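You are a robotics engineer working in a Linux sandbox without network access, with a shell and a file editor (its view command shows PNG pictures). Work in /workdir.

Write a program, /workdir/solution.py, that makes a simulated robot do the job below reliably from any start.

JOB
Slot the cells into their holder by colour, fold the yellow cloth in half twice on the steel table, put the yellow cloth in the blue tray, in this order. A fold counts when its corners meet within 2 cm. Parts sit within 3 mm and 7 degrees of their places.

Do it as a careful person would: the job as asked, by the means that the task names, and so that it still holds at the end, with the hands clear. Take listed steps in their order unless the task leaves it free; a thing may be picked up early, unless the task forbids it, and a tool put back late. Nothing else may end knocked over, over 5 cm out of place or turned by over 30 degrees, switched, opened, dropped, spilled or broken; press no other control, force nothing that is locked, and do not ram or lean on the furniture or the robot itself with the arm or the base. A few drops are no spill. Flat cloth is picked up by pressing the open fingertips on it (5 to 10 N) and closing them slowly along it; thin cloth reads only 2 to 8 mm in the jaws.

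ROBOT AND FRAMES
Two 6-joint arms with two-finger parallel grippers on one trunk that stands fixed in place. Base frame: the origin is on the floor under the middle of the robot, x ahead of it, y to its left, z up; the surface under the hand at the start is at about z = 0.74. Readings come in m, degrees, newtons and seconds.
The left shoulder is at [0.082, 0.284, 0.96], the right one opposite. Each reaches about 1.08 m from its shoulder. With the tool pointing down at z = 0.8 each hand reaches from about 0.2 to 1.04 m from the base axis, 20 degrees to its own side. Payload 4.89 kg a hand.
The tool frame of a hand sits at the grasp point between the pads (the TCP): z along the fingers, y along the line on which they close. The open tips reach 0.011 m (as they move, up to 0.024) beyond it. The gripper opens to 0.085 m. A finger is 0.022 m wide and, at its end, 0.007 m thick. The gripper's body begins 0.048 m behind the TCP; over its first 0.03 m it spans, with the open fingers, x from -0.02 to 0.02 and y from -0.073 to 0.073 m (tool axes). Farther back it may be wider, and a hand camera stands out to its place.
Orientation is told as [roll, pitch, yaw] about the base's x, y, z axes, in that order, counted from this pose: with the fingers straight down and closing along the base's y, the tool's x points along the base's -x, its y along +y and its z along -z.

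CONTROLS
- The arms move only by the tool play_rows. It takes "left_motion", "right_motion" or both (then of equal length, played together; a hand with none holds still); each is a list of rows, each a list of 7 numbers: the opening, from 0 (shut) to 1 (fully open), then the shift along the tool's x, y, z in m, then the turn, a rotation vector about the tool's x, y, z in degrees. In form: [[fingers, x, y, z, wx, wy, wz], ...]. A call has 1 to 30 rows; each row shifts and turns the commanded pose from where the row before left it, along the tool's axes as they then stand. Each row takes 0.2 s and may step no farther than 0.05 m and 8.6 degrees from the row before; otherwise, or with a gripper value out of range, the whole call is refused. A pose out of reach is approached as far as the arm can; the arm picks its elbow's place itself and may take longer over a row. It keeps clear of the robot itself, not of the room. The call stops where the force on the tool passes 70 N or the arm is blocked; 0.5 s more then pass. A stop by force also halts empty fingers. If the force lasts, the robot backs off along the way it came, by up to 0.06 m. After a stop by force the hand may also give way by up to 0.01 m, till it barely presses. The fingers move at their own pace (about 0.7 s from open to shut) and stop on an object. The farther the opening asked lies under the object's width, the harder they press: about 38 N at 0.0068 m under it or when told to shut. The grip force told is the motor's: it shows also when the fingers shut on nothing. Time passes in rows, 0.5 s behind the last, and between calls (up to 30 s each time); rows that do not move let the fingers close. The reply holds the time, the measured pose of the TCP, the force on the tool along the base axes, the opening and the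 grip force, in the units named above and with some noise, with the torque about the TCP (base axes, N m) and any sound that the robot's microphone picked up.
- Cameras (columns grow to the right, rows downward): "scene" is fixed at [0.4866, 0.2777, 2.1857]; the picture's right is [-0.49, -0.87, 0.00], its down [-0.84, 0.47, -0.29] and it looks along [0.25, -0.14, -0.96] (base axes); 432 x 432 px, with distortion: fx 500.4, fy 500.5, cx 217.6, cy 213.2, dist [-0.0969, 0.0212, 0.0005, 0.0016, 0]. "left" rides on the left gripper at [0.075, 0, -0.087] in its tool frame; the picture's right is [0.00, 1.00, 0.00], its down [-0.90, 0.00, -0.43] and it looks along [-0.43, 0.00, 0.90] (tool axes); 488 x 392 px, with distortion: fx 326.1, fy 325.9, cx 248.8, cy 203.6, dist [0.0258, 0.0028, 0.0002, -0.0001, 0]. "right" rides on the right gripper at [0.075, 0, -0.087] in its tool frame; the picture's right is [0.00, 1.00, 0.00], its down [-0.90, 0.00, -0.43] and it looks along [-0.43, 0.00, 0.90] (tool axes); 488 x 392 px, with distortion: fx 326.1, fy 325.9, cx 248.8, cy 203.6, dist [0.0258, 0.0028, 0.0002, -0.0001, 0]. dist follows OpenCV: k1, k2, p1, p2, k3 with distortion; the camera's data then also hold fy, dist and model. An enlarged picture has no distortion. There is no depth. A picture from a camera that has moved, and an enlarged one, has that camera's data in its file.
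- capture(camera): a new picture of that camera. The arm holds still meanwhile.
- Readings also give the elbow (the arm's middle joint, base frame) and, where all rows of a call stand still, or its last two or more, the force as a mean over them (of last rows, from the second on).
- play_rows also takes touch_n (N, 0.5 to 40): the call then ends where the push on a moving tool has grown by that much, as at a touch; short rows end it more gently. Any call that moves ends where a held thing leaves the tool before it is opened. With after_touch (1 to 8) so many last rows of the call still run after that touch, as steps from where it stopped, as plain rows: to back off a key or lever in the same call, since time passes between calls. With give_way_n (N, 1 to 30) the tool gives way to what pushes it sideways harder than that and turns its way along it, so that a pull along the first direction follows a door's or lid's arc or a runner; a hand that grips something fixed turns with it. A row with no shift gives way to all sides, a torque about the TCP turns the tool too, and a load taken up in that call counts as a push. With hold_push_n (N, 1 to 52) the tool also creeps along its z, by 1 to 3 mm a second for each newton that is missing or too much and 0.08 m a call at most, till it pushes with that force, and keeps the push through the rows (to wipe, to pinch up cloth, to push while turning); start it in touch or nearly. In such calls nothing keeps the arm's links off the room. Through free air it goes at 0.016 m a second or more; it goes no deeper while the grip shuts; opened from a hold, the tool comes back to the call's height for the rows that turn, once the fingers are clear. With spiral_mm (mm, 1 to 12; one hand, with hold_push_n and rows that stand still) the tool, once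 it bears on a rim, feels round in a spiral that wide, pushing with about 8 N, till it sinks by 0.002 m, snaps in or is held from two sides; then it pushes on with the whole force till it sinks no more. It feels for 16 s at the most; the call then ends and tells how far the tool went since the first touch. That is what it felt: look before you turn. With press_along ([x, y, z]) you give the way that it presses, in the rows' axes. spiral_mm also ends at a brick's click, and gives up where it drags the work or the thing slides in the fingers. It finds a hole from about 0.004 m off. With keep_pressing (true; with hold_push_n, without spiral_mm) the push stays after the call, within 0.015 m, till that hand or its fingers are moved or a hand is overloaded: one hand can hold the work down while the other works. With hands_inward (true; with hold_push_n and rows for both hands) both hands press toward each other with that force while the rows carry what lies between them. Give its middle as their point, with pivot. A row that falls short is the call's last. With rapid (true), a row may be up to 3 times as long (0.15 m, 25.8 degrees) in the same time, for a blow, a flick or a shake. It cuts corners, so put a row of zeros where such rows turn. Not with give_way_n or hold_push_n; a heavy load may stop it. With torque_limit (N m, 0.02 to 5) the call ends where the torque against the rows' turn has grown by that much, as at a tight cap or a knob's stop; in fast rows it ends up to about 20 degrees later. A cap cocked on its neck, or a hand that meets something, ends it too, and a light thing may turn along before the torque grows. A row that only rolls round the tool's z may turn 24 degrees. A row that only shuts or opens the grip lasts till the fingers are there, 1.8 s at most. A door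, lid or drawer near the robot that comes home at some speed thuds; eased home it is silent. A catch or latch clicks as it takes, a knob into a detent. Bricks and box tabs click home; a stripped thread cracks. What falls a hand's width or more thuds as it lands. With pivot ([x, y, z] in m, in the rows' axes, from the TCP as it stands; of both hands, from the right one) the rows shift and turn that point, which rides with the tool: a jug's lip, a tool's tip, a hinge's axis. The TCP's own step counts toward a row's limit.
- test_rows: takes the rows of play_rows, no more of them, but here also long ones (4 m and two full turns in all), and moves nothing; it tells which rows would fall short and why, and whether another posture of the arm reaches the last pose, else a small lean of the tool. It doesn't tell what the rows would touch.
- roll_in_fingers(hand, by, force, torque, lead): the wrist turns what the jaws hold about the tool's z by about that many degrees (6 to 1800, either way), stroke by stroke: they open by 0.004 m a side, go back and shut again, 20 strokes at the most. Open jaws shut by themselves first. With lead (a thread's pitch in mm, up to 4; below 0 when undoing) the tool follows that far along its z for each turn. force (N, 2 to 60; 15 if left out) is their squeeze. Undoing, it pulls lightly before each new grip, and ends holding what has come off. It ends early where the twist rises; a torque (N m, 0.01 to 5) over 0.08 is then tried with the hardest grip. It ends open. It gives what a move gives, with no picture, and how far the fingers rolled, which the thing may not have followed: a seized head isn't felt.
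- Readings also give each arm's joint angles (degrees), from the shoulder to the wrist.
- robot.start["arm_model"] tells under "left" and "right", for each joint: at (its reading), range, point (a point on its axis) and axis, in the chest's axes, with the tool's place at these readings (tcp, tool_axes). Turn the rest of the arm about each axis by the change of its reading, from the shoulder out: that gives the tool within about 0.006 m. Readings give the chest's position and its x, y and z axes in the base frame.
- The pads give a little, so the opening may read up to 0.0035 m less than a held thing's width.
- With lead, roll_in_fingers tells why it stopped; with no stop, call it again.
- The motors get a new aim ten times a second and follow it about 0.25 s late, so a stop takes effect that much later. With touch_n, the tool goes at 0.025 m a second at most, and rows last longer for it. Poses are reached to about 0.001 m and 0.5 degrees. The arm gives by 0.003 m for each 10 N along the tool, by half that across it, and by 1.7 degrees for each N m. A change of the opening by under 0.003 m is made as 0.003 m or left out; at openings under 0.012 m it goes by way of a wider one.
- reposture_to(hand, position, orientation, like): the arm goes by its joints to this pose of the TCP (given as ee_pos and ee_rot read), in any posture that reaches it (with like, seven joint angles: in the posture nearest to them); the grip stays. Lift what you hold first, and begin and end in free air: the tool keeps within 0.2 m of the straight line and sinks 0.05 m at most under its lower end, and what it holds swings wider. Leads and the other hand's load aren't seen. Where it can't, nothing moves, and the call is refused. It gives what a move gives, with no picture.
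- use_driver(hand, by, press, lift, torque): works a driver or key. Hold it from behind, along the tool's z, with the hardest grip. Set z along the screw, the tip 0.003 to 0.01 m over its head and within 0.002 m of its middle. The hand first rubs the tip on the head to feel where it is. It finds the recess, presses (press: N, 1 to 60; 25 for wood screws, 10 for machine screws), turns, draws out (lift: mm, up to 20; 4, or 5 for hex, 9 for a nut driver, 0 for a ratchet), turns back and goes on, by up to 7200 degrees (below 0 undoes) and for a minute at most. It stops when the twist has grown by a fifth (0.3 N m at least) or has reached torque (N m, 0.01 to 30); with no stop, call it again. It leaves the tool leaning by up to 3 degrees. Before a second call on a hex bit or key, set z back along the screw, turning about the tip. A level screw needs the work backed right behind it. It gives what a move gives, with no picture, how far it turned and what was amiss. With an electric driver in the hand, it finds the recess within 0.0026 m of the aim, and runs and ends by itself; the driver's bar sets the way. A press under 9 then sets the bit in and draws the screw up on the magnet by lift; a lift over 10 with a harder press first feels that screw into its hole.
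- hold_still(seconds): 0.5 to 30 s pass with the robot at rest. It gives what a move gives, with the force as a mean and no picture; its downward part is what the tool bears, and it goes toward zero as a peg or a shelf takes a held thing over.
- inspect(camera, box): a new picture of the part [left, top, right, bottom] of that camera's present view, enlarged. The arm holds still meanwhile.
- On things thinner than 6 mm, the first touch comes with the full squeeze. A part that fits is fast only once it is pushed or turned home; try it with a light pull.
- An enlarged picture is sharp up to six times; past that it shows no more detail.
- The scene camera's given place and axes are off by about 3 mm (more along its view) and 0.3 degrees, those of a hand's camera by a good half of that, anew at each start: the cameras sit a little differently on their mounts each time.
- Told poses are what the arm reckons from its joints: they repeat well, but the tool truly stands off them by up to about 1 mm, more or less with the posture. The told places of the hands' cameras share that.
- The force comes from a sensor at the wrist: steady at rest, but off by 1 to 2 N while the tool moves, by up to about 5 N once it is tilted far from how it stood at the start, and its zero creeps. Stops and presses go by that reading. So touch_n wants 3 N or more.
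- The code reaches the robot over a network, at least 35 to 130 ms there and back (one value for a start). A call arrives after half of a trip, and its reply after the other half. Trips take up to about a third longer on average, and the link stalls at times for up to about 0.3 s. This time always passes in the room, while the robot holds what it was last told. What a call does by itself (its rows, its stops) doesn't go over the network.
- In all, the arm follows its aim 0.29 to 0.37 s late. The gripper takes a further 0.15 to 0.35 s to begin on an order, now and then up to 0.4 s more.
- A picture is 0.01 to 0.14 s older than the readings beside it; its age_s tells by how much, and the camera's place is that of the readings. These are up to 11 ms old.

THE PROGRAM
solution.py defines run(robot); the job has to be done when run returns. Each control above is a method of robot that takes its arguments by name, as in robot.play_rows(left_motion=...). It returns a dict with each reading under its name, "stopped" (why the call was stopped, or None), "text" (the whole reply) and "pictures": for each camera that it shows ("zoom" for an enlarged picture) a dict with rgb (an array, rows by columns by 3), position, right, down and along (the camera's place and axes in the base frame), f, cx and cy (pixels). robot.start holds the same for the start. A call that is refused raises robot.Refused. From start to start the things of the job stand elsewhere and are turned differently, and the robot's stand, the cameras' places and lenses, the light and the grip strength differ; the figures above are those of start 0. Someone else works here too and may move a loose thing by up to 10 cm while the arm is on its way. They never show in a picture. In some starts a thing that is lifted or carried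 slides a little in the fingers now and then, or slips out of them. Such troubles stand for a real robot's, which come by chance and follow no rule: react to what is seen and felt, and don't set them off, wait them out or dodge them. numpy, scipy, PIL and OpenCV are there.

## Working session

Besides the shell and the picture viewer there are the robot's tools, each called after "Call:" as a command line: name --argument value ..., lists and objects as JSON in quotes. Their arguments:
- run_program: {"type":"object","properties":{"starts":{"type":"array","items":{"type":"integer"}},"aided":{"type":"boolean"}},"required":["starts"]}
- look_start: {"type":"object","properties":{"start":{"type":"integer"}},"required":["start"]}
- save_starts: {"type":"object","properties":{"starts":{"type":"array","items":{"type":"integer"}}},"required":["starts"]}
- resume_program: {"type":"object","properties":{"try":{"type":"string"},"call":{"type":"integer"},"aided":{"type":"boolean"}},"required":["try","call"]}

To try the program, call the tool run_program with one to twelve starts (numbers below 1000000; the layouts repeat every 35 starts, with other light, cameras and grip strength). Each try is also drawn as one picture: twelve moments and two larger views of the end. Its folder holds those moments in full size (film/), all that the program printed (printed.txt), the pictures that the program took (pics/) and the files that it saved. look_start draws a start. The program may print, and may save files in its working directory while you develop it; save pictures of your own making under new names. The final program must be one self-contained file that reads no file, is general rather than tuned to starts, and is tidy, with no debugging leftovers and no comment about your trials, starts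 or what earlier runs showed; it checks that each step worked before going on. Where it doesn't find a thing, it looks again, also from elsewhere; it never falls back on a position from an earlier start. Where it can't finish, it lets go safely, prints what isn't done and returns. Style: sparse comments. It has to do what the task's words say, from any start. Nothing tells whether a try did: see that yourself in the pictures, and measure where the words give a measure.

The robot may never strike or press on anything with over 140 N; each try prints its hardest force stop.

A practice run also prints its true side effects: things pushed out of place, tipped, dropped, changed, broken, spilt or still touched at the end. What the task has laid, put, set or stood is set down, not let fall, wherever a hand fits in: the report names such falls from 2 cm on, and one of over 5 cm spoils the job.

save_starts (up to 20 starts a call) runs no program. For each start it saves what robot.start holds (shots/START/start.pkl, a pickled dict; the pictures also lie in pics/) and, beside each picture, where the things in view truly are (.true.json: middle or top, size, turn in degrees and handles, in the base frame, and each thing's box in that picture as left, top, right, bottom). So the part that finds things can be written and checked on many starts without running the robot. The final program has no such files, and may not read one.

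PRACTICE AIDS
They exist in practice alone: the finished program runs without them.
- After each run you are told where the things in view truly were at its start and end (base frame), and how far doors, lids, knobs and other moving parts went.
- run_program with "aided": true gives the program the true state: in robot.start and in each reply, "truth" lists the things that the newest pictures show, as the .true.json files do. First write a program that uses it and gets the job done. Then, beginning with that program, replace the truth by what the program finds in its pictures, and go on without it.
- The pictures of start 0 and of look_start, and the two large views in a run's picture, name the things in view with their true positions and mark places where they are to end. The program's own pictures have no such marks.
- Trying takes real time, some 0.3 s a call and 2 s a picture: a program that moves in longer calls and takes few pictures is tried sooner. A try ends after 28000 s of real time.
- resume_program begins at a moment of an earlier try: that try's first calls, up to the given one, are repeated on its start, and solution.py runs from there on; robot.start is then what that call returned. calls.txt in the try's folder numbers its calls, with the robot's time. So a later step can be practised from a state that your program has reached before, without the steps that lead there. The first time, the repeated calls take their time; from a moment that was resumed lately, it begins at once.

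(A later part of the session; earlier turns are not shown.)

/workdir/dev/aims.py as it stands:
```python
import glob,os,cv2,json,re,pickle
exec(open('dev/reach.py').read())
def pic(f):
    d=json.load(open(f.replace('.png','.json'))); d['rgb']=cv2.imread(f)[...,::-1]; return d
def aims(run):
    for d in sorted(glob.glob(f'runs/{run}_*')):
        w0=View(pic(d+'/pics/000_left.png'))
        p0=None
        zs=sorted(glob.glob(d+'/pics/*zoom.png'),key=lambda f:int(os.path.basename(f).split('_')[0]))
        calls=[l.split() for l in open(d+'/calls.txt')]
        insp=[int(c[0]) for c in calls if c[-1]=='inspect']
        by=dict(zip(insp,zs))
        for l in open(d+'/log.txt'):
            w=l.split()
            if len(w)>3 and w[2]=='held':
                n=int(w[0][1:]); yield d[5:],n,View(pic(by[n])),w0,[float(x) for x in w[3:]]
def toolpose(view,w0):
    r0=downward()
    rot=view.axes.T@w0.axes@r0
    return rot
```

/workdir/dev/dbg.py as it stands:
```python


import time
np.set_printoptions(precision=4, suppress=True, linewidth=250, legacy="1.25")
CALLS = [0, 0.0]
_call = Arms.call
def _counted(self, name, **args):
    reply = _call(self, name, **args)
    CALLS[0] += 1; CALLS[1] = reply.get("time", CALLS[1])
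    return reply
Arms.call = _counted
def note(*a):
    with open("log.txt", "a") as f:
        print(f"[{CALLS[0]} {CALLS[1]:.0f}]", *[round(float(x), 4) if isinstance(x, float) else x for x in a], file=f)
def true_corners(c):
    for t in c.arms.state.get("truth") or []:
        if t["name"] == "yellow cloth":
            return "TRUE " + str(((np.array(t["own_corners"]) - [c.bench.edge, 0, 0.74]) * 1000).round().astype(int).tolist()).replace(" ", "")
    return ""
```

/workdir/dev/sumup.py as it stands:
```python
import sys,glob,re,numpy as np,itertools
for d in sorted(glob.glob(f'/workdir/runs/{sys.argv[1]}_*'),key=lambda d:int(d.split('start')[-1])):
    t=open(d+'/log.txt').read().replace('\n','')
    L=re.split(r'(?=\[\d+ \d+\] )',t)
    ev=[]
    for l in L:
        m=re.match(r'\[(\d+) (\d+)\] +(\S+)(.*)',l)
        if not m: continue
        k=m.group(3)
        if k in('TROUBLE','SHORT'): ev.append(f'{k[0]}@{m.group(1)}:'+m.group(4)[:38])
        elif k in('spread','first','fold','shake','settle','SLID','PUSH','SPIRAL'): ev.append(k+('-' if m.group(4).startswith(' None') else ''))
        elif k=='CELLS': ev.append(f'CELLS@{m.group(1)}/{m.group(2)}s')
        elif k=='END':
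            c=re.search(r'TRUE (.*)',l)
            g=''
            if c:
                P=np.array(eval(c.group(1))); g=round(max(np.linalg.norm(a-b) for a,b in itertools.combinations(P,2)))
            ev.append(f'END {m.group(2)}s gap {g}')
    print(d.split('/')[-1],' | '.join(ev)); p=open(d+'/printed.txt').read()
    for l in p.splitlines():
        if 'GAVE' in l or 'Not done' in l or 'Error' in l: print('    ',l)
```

```bash
cd /workdir; python3 dev/sumup.py 044; for s in 1 3 6 9 19 18; do echo == $s; grep "KNOCKED\|True \[\|  put\|TROUBLE\|match 0.0122" runs/044_start$s/log.txt | cut -c1-170; done; for s in 21 56; do sed -n '/turn back/,/CELLS DONE/p' runs/044_start$s/log.txt | grep -v "check\|confirm"| cut -c1-170; done
```

```text
044_start1 PUSH | PUSH | CELLS@241/411s
044_start3 CELLS@249/437s
044_start6 PUSH | SPIRAL | PUSH | PUSH | SPIRAL | PUSH | CELLS@254/453s
044_start9 PUSH | CELLS@238/417s
044_start18 PUSH | PUSH | SPIRAL | T@181: 7 it is not where it was | T@200: 7 it is not where it was | T@219: 7 it is not where it was | T@270: 7 it is not where it was | CELLS@321/524s
044_start19 PUSH | CELLS@267/469s
044_start21 CELLS@285/502s | spread | spread | spread | spread | shake | spread | spread | T@392: it has moved | spread | spread | spread | shake | spread | spread | first | fold | settle | END 1118s gap 12
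044_start56 PUSH | CELLS@285/487s | spread | T@307: the two pinches are too close togethe | spread | spread | spread | spread | shake | spread | spread | spread | first | T@498: it does not slide into place | T@535: it does not slide into place | fold | settle | END 1092s gap 8
044_start91 PUSH | CELLS@274/481s | spread | spread | spread | spread | shake | T@355: it has moved | spread | shake | spread | spread | spread | spread | shake | spread | spread | spread | spread | shake | spread | T@511: it has moved | spread | spread | END 1124s gap 391
     GAVE UP the cloth is not folded and in the tray
044_start126 CELLS@284/478s | spread | spread | spread | spread | shake | spread | spread | spread | spread | shake | spread | spread | spread | spread | shake | spread | spread | spread | spread | shake | END 1173s gap 225
     GAVE UP the cloth is not folded and in the tray
044_start852061 CELLS@284/485s | spread | spread | spread | spread | shake | spread | spread | spread | spread | shake | spread | spread | T@443: it has moved | spread | spread | T@468: it has moved | spread | spread | shake | spread | spread | END 1118s gap 222
     GAVE UP the cloth is not folded and in the tray
== 1
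[32 50] KNOCKED 6 [0.8587 0.1375 0.7876] 328.0181
[34 55] KNOCKED 0 [0.858  0.5147 0.7876] 258.1473
[36 60] KNOCKED 5 [0.67   0.2929 0.7876] 130.517
[53 79] match 0.0122 [(0, 0.862, 0.487, -0.63), (5, 0.642, 0.319, -0.43)]
[57 99] slot 0 [0.8632 0.487  0.7518] 93.7262 True [0] 0.1156
[64 115]   put True [0.618  0.4129 0.7518] 0 0 [ 0.0006  0.0005 -0.0004]
[70 124] slot 0 [0.6195 0.4163 0.7518] 1.6688 True [0] 0.0486
[77 138]   put True [0.618  0.4129 0.7876] 150 -60 [ 0.0003 -0.0002  0.0021]
[92 165]   insert True [  0.1009   0.1799 -17.8957] [0.4 0.2 1.3]
[107 189]   insert True [ 0.0605 -0.1202 -1.5019] [ 0.1 -0.6 -1. ]
[121 209]   insert True [  0.4032   0.2041 -17.9996] [0.1 0.  0.6]
[134 227]   insert True [ 0.3002  0.8171 -1.2828] [-0.2 -0.1 -0.4]
[151 260]   insert True [  0.3866   0.118  -17.9019] [ 0.1 -0.2  0.5]
[157 268] slot 5 [0.6466 0.3197 0.7518] 317.4891 True [0] 0.0332
[165 285]   put True [0.618  0.3739 0.7876] 150 -60 [0.0001 0.0003 0.0022]
[178 307]   insert True [  0.537   -0.0223 -17.7913] [ 0.2 -0.4  1.1]
[191 325]   insert True [ -0.0365   0.1808 -18.2902] [0.1 0.  0.8]
[206 355]   insert True [  0.806    0.0596 -17.9954] [-0.2 -0.2  0.9]
[219 374]   insert True [  0.426    0.2479 -17.7957] [-0.1 -0.2  0.9]
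[235 404]   insert True [  0.0561  -0.3168 -17.9038] [ 0.  -0.5  1.1]
== 3
[32 50] KNOCKED 0 [0.8428 0.3859 0.7874] 117.8769
[34 55] KNOCKED 2 [ 0.8438 -0.0031  0.7874] 287.5845
[36 62] KNOCKED 4 [0.7122 0.0536 0.7874] 182.577
[53 79] match 0.0122 [(0, 0.806, 0.419, -0.68), (2, 0.847, -0.043, -0.59), (4, 0.679, 0.033, -0.46)]
[57 99] slot 0 [0.8075 0.4178 0.7516] 331.8727 True [0] 0.1067
[64 114]   put True [0.666  0.3615 0.7874] 150 -60 [-0.0002 -0.0008 -0.0008]
[77 137]   insert True [ -0.0349   0.1645 -18.    ] [-0.1 -0.2  1.7]
[92 166]   insert True [ -0.0569  -0.0323 -17.6983] [0.  0.4 1.3]
[98 176] slot 2 [ 0.8465 -0.042   0.7516] 96.8182 True [] 0.1275
[106 195]   put True [0.666  0.1314 0.7874] 150 -60 [0.0003 0.0001 0.0005]
[122 226]   insert True [  0.6514   0.4184 -18.0811] [-0.3 -0.1  1.2]
[138 257]   insert True [  0.0126  -0.0418 -18.0958] [-0.5  0.2  1.4]
[144 266] slot 4 [0.6803 0.0303 0.7516] 31.6313 True [10] 0.0778
[151 283]   put True [0.666  0.3621 0.7874] 150 -60 [-0.0004  0.     -0.0011]
[164 306]   insert True [ -0.0392   0.388  -17.6892] [0.2 0.4 0.2]
[177 326]   insert True [ -0.2859   0.2446 -18.0028] [0.2 0.1 2. ]
[191 352]   put True [0.666  0.1408 0.7874] 90 0 [-0.0003  0.0004 -0.0001]
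[204 373]   insert True [ -0.4298   0.1309 -17.8972] [-0.1  0.4  1.4]
[217 392]   insert True [  0.3003   0.0477 -18.3032] [-0.7 -0.1  1.1]
[230 411]   insert True [  0.2314  -0.4517 -18.1018] [-0.6 -0.2  0.6]
[243 430]   insert True [ -0.3175  -0.1452 -17.9011] [-0.4 -0.6  1.2]
== 6
[32 53] KNOCKED 3 [0.807  0.5523 0.7872] 148.3412
[34 56] KNOCKED 1 [0.8171 0.4819 0.7872] 321.9961
[36 62] KNOCKED 5 [0.7169 0.4114 0.7872] 235.9303
[53 79] match 0.0122 [(1, 0.844, 0.459, -0.63), (3, 0.774, 0.57, -0.45), (5, 0.699, 0.38, -0.34)]
[64 110]   insert True [  0.3175  -0.3399 -17.1844] [-0.2 -0.1  0.9]
[70 121] slot 1 [0.845  0.4564 0.7514] 135.4898 True [10] 0.0371
[77 134]   put True [0.714  0.5005 0.7872] 150 -60 [-0.0001 -0.0005  0.0021]
[93 167]   insert True [-0.7741  0.488  -0.1065] [0.1 0.4 0. ]
[111 205]   insert True [-0.3786  0.0979 -0.0057] [ 0.4  0.1 -0.3]
[118 217] slot 3 [0.7753 0.5674 0.7514] 333.0666 True [10] 0.1153
[125 235]   put True [0.714  0.5323 0.7872] 150 -60 [-0.0004  0.0005  0.0009]
[138 258]   insert True [  0.5336   0.4159 -17.6877] [ 0.1  0.1 -0.1]
[151 276]   insert True [-0.2676 -0.3628 -0.323 ] [-0.1  0.6  0.6]
[159 292] slot 5 [0.7023 0.3808 0.7514] 58.8345 True [0] 0.0628
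[166 309]   put True [0.714  0.5128 0.7872] 150 -60 [-0.0003  0.0002  0.0003]
[182 341]   insert True [ 0.1367 -0.1455 -1.8889] [ 0.   0.6 -0.9]
[196 362]   insert True [ -0.0619  -0.7705 -17.7127] [-0.4  0.   1. ]
[209 382]   insert True [  0.0155   0.2416 -18.2991] [-0.8  0.9  0.2]
[222 409]   put True [0.714  0.3923 0.7872] 90 0 [ 0.0007  0.0007 -0.0005]
[235 428]   insert True [  0.5621  -0.3722 -17.9047] [-0.6  0.9  1.3]
[248 447]   insert True [  0.405    0.3064 -17.9939] [-1.   0.8  1.6]
== 9
[32 54] KNOCKED 6 [0.766  0.0495 0.7871] 248.5632
[34 60] KNOCKED 0 [0.7601 0.3867 0.7871] 139.3158
[36 64] KNOCKED 1 [0.7186 0.3168 0.7871] 155.7193
[53 81] match 0.0122 [(0, 0.725, 0.407, -0.73), (1, 0.688, 0.344, -0.6)]
[57 100] slot 0 [0.7277 0.408  0.7513] 332.278 True [0] 0.013
[64 116]   put True [0.616  0.4002 0.7871] 150 -60 [0.0006 0.0005 0.0011]
[77 138]   insert True [ -0.194    0.639  -17.7998] [0.1 0.  1.1]
[83 148] slot 1 [0.6906 0.3431 0.7513] 318.8991 True [0] 0.0725
[91 167]   put True [0.616  0.3696 0.7871] 150 -60 [ 0.     -0.0005  0.002 ]
[107 200]   insert True [ 0.484  -0.596  -2.3001] [ 0.2  0.4 -0.7]
[121 222]   insert True [ -0.091   -0.0919 -18.1   ] [0.4 0.  0.5]
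[134 243]   insert True [  0.3402  -0.3875 -17.6989] [-0.2  0.3  0.7]
[147 263]   insert True [ -0.4388  -0.2147 -18.001 ] [0.2 0.1 0.8]
[162 289]   insert True [  0.1251  -0.4662 -17.8971] [0.1 0.2 0.9]
[175 317]   put True [0.616  0.3195 0.7871] 90 0 [0.0005 0.0002 0.0005]
[188 336]   insert True [ -0.1027   0.2623 -18.0923] [-0.1 -0.1  1.1]
[204 366]   insert True [  0.2904  -0.3649 -17.9017] [0.1 0.2 0.1]
[219 392]   insert True [ -0.1228   0.17   -18.2022] [0.6 0.  0.8]
[232 411]   insert True [ -0.0378  -0.107  -18.1025] [0.  0.  1.5]
== 19
[32 50] KNOCKED 3 [0.846  0.5101 0.7876] 62.39
[34 56] KNOCKED 0 [0.8131 0.3635 0.7876] 146.8642
[36 61] KNOCKED 5 [0.8586 0.31   0.7876] 252.6336
[53 80] match 0.0122 [(3, 0.849, 0.542, -0.66), (0, 0.787, 0.396, -0.61), (5, 0.882, 0.264, -0.51)]
[57 100] slot 0 [0.7863 0.399  0.7518] 309.46 True [10] 0.0477
[65 120]   put True [0.714  0.3503 0.7876] 150 -60 [ 0.0001  0.001  -0.0022]
[81 154]   insert True [ -0.7745  -0.3202 -18.2349] [-0.5  0.2  1. ]
[96 178]   insert True [  0.0039   0.0138 -18.0985] [0.1 0.  0.6]
[109 198]   insert True [ -0.1858   0.3225 -18.2135] [0.1 0.  0.5]
[115 207] slot 3 [0.8498 0.5402 0.7518] 260.6575 True [10] 0.0837
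[123 225]   put True [0.714  0.351  0.7876] 150 -60 [ 0.0007 -0.0007 -0.0011]
[136 247]   insert True [ -0.0617   0.385  -17.9019] [0.1 0.2 1.3]
[149 266]   insert True [  0.7829  -0.133  -18.3562] [0.2 0.3 0.8]
[155 275] slot 5 [0.8807 0.2667 0.7518] 111.0102 True [0] 0.0394
[162 289]   put True [0.714  0.3516 0.7518] 0 0 [ 0.0011 -0.0001  0.0018]
[168 298] slot 5 [0.7147 0.351  0.7518] 2.0972 True [0] 0.1306
[175 314]   put True [0.714  0.3516 0.7876] 150 -60 [-0.0007  0.0001 -0.0018]
[188 337]   insert True [ -0.0215  -0.436  -17.998 ] [-0.1  0.2  0.9]
[201 364]   put True [0.714  0.35   0.7876] 90 0 [ 0.0002  0.0003 -0.0002]
[214 383]   insert True [ -0.3624  -0.023  -17.7019] [-0.3  0.3  1.4]
[230 412]   insert True [ 0.286   0.7189 -0.5993] [-0.8  0.2 -0.4]
[246 439]   insert True [  0.6617  -0.008  -17.8056] [0.1 0.  0.6]
[261 463]   insert True [  0.5819  -0.347  -17.2087] [0.  0.  0.4]
== 18
[32 53] KNOCKED 3 [0.676  0.3038 0.7873] 57.0992
[34 57] KNOCKED 7 [0.7928 0.2746 0.7873] 82.1195
[51 74] match 0.0122 [(3, 0.699, 0.339, -0.49)]
[62 103]   insert True [  0.4814   0.2876 -17.8979] [ 0.1 -0.7  1.3]
[78 134]   insert True [ -0.0184  -0.116  -18.0029] [ 0.5 -1.2  1.9]
[91 161]   put True [0.664  0.2212 0.7873] 90 0 [ 0.0012  0.0008 -0.0006]
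[104 183]   insert True [ -0.2226  -0.736  -18.1172] [ 0.7 -0.5  2.5]
[110 192] slot 3 [0.7005 0.3375 0.7515] 240.5142 True [10] 0.0787
[118 210]   put True [0.664  0.2215 0.7873] 150 -60 [ 0.0006  0.0004 -0.0008]
[133 238]   insert True [ -0.0873   0.4258 -17.7767] [0.6 0.  1.9]
[146 258]   insert True [ 0.1105 -0.61   -1.9801] [ 0.4 -0.2  1. ]
[160 279]   insert True [  0.2577   0.2937 -18.0995] [ 0.2 -0.7  2.1]
[173 297]   insert True [ 0.1036 -0.1759 -0.3633] [0.9 0.5 2. ]
[181 313] TROUBLE 7 it is not where it was
[200 337] TROUBLE 7 it is not where it was
[219 362] TROUBLE 7 it is not where it was
[231 380]   insert True [  0.4806  -1.0042 -18.1006] [ 0.  -0.9  2. ]
[244 398]   insert True [ -0.6239  -0.6248 -17.8031] [-0.3 -0.9  1.7]
[270 430] TROUBLE 7 it is not where it was
[287 448] match 0.0122 [(7, 0.811, 0.312, -0.69)]
[291 465] slot 7 [0.8118 0.3117 0.7515] 243.464 True [0] 11.921
[299 484]   put True [0.664  0.153  0.7873] 150 -60 [ 0.0005  0.     -0.0007]
[315 517]   insert True [  0.9309   0.2764 -17.8998] [-0.1 -1.8  1.7]
[229 392] turn back [ 0.7463 -0.0494] [0.7342 0.0342] TRUE [[256,-50,2],[246,-153,1],[216,-179,1],[138,27,28]]
[231 396]   agreed 0.9297
[233 409]   widths [0.0073]
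[234 412]   widths [0.0023]
[254 436] match 0.048 [(2, 0.848, -0.092, 0)]
[254 436] match 0.0122 [(2, 0.744, 0.021, -0.59)]
[258 454]   marks [0.0058    nan 0.0027 0.0048] [0.4395 0.3685 0.7776 0.4684]
[258 454] slot 2 [0.7451 0.0217 0.7525] 240.9282 True [0] 12.1797
[260 457]   label [0.0033    nan    nan    nan]
[263 461]   grip 0.0125 [0.1 0.7 0. ] [-0.0002 -0.0003  0.0001] [ 0.0127 -0.0002  0.1952]
[266 473]   put True [0.618  0.2512 0.7883] 150 -60 [-0.0004 -0.0003 -0.0002]
[270 481]   marks [   nan    nan 0.0092 0.1133] [0.2609 0.2305 0.2889 0.2754]
[270 481] slot 2 [0.6177 0.2498 0.7883] 422.8 False [0] 12.0926
[272 484]   label [0.1862    nan    nan    nan]
[275 488]   grip 0.0125 [0.1 0.1 0.8] [-0.0003 -0.0002 -0.0005] [-0.1001  0.0999  0.0803]
[277 492]   hole [ 0.0003 -0.0012] 0.8702 0.0672
[277 492]   held 0.0001 0.0013 0 0.0125
[278 493]   near [-0.8615 -0.0692  6.1999]
[279 496]   insert True [ -0.0606   0.3212 -18.4023] [0.4 0.7 1. ]
[285 502] CELLS DONE
[229 383] turn back [ 0.7355 -0.039 ] [0.7323 0.0362] TRUE [[254,-50,2],[244,-153,1],[214,-179,1],[136,27,28]]
[231 388]   agreed 0.9592
[233 400]   widths [0.0064]
[234 402]   widths [0.0029]
[254 429] match 0.048 [(2, 0.731, -0.001, -0.66)]
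[258 443]   marks [0.0033    nan 0.0061 0.0038] [0.6038 0.517  0.6493 0.5573]
[258 443] slot 2 [ 0.7303 -0.0012  0.788 ] 153.5627 False [] 12.194
[260 445]   label [0.0038    nan    nan    nan]
[263 450]   grip 0.0125 [0.4 0.4 0.6] [-0.0003 -0.     -0.0004] [-0.2     0.1001 -0.0569]
[266 460]   put True [0.62   0.2505 0.788 ] 90 0 [ 0.0008  0.0009 -0.0003]
[270 467]   marks [0.2633    nan    nan 0.006 ] [0.2564 0.2705 0.2409 0.2834]
[270 467] slot 2 [0.6218 0.2498 0.788 ] 1.6972 False [0] 12.085
[272 470]   label [0.309   nan   nan   nan]
[275 474]   grip 0.0125 [0.3 0.1 0.7] [0.     0.0006 0.0001] [-0.0001  0.1     0.0861]
[277 477]   hole [-0.0011 -0.001 ] 0.8763 0.0606
[277 477]   held -0.0001 0.0008 0 0.0125
[278 478]   near [0.6699 0.2084 6.2007]
[279 480]   insert True [ -0.0298   0.2008 -17.7978] [0.4 0.3 1. ]
[285 487] CELLS DONE
```

```bash
cd /workdir && python3 dev/grips.py 044_start21 044_start852061 && python3 - <<'EOF'
import cv2
im=cv2.imread('/workdir/view/a.png'); print(im.shape)
n=im.shape[0]//450; t=[cv2.resize(im[450*i:450*i+450,450*j:450*j+450],(310,310),interpolation=cv2.INTER_AREA) for i in range(n) for j in range(4)]
import numpy as np
while len(t)%6: t.append(0*t[0])
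cv2.imwrite('/workdir/view/a.png',np.vstack([np.hstack(t[i:i+6]) for i in range(0,len(t),6)]))
EOF
```

```text
(3150, 1800, 3)
```

View /workdir/view/a.png

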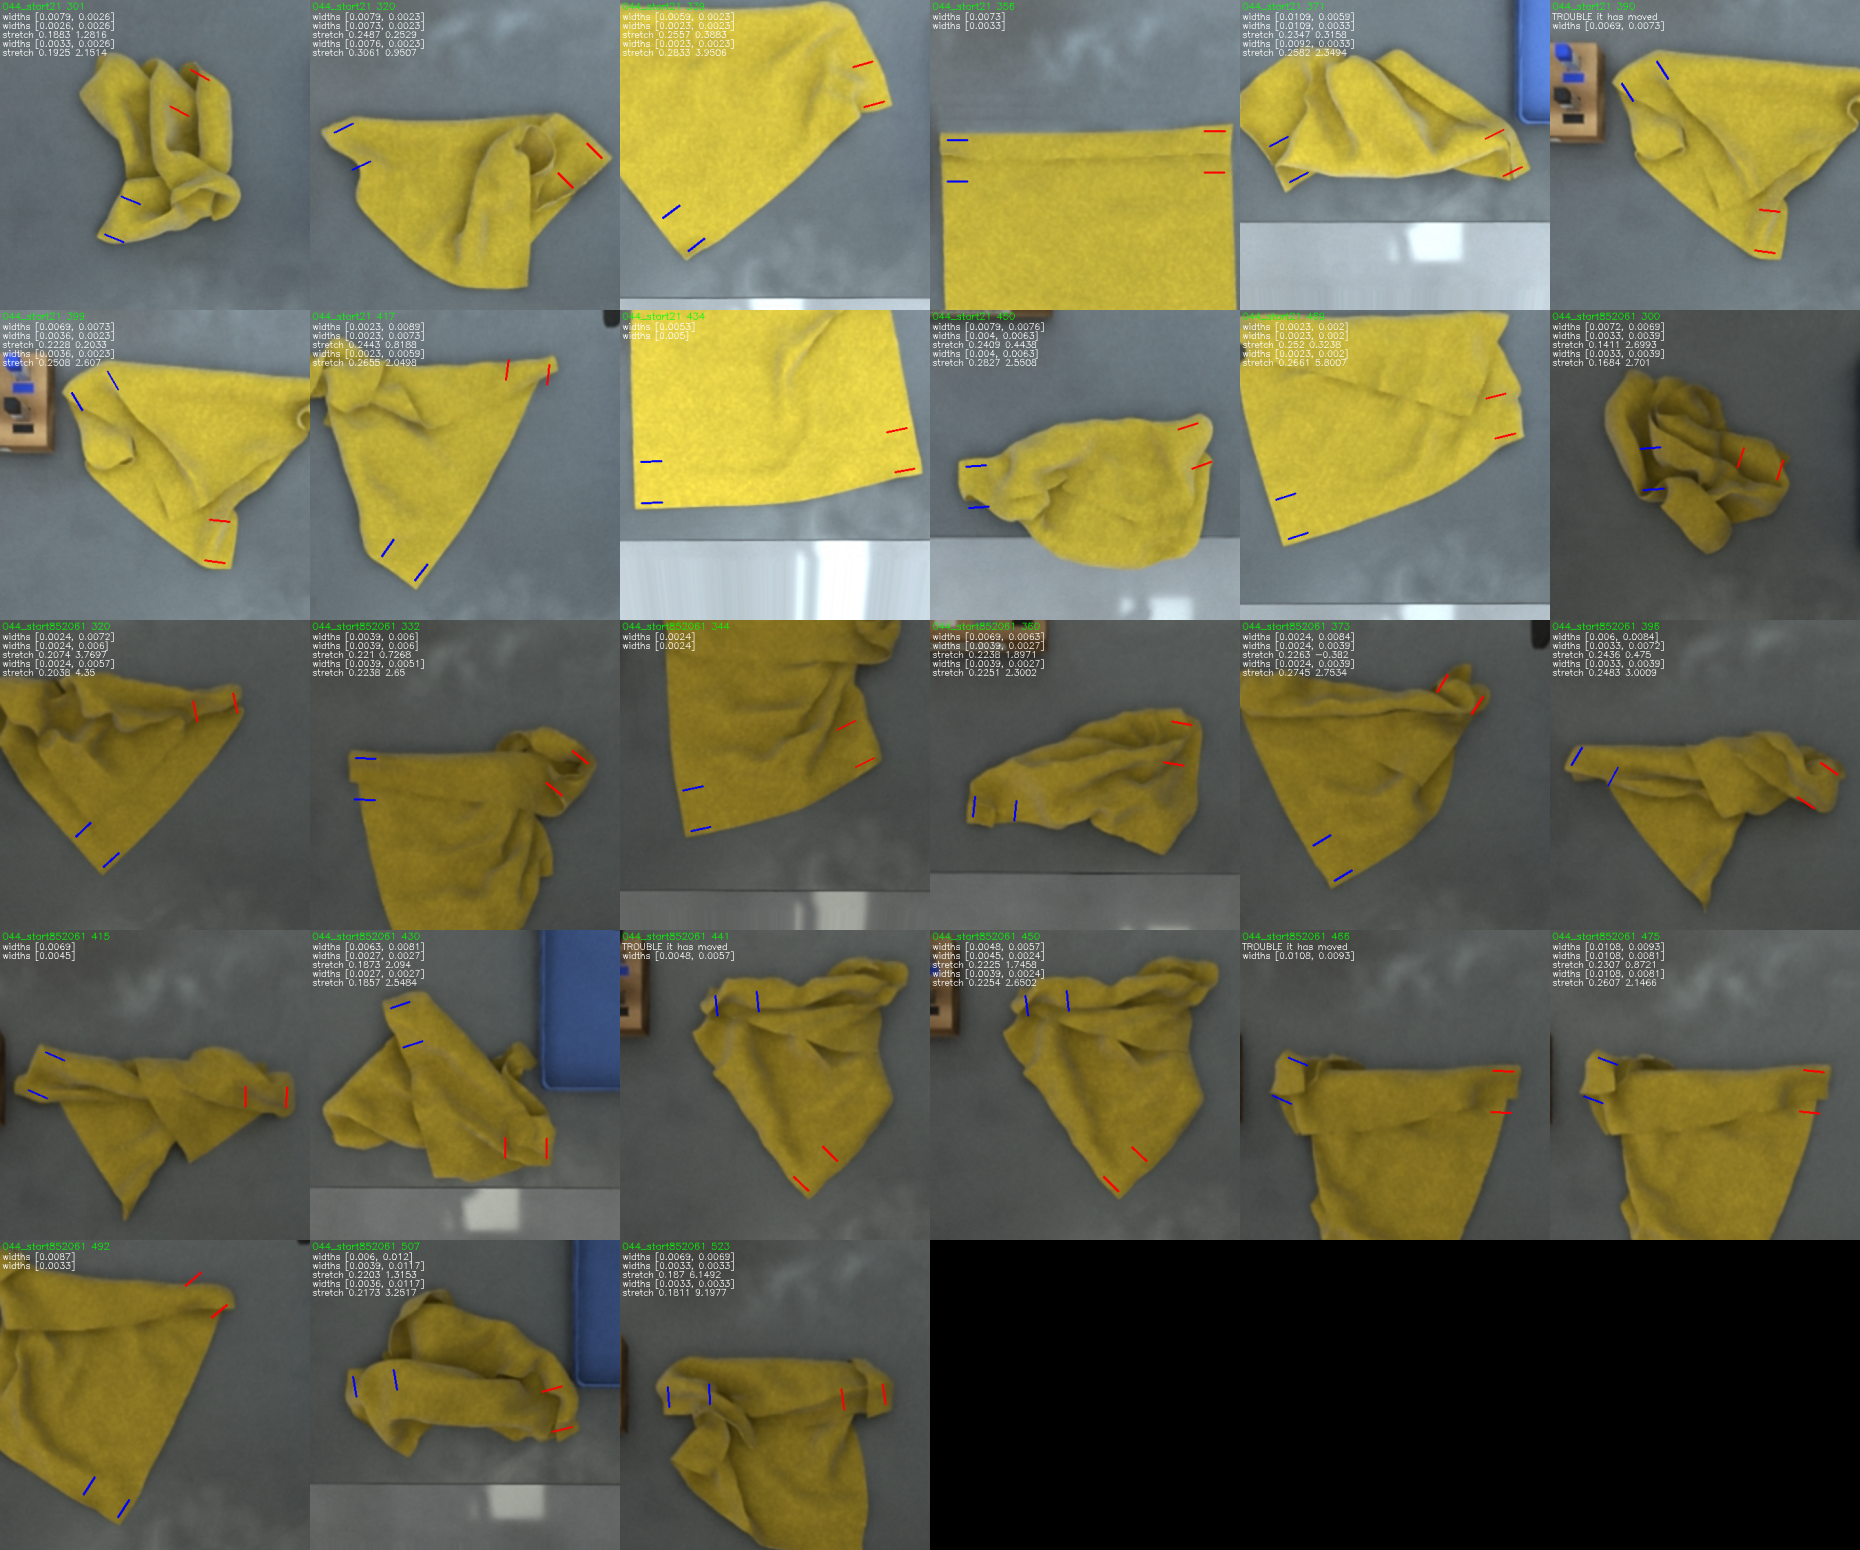

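```bash
cd /workdir && cp dev/final_v1.py solution.py && ls . src dev && wc -l src/*.py dev/final_v1.py && cat build.sh
```

```text
.:
__pycache__
build.sh
dev
pics
runs
shots
solution.py
src
start0
view

dev:
aims.py
bf.py
clothonly.py
d1.py
data.py
dbg.py
e1.py
e10.py
e11.py
e12.py
e2.py
e3.py
e4.py
e5.py
e6.py
e7.py
e8.py
e9.py
e_outline_v1.py
ed.py
f_cloth_v1.py
f_cloth_v2.py
final_v1.py
first.py
folds.py
full.py
grips.py
ins.py
judge.py
kin.py
knock.py
late.py
lib0.py
lib1.py
lint.py
log.sh
looks.py
mont.py
pinches.py
pre.py
pre2.py
reach.py
resume.py
sumup.py
t1.py
truth.py
v.sh
x1.py
x2.py
x3.py
x4.py
x5.py

src:
a_base.py
b_sight.py
c_bench.py
d_cells.py
e_outline.py
f_cloth.py
z_run.py
   288 src/a_base.py
   251 src/b_sight.py
   108 src/c_bench.py
   305 src/d_cells.py
   101 src/e_outline.py
   452 src/f_cloth.py
    17 src/z_run.py
  1469 dev/final_v1.py
  2991 total
#!/bin/bash
# build.sh [final | extra files...]
cd /workdir
if [ "$1" = final ]; then cat src/*.py | grep -v '#dbg$' > solution.py; else cat src/*.py dev/dbg.py "$@" > solution.py; fi
python3 -m py_compile solution.py && wc -l solution.py
```

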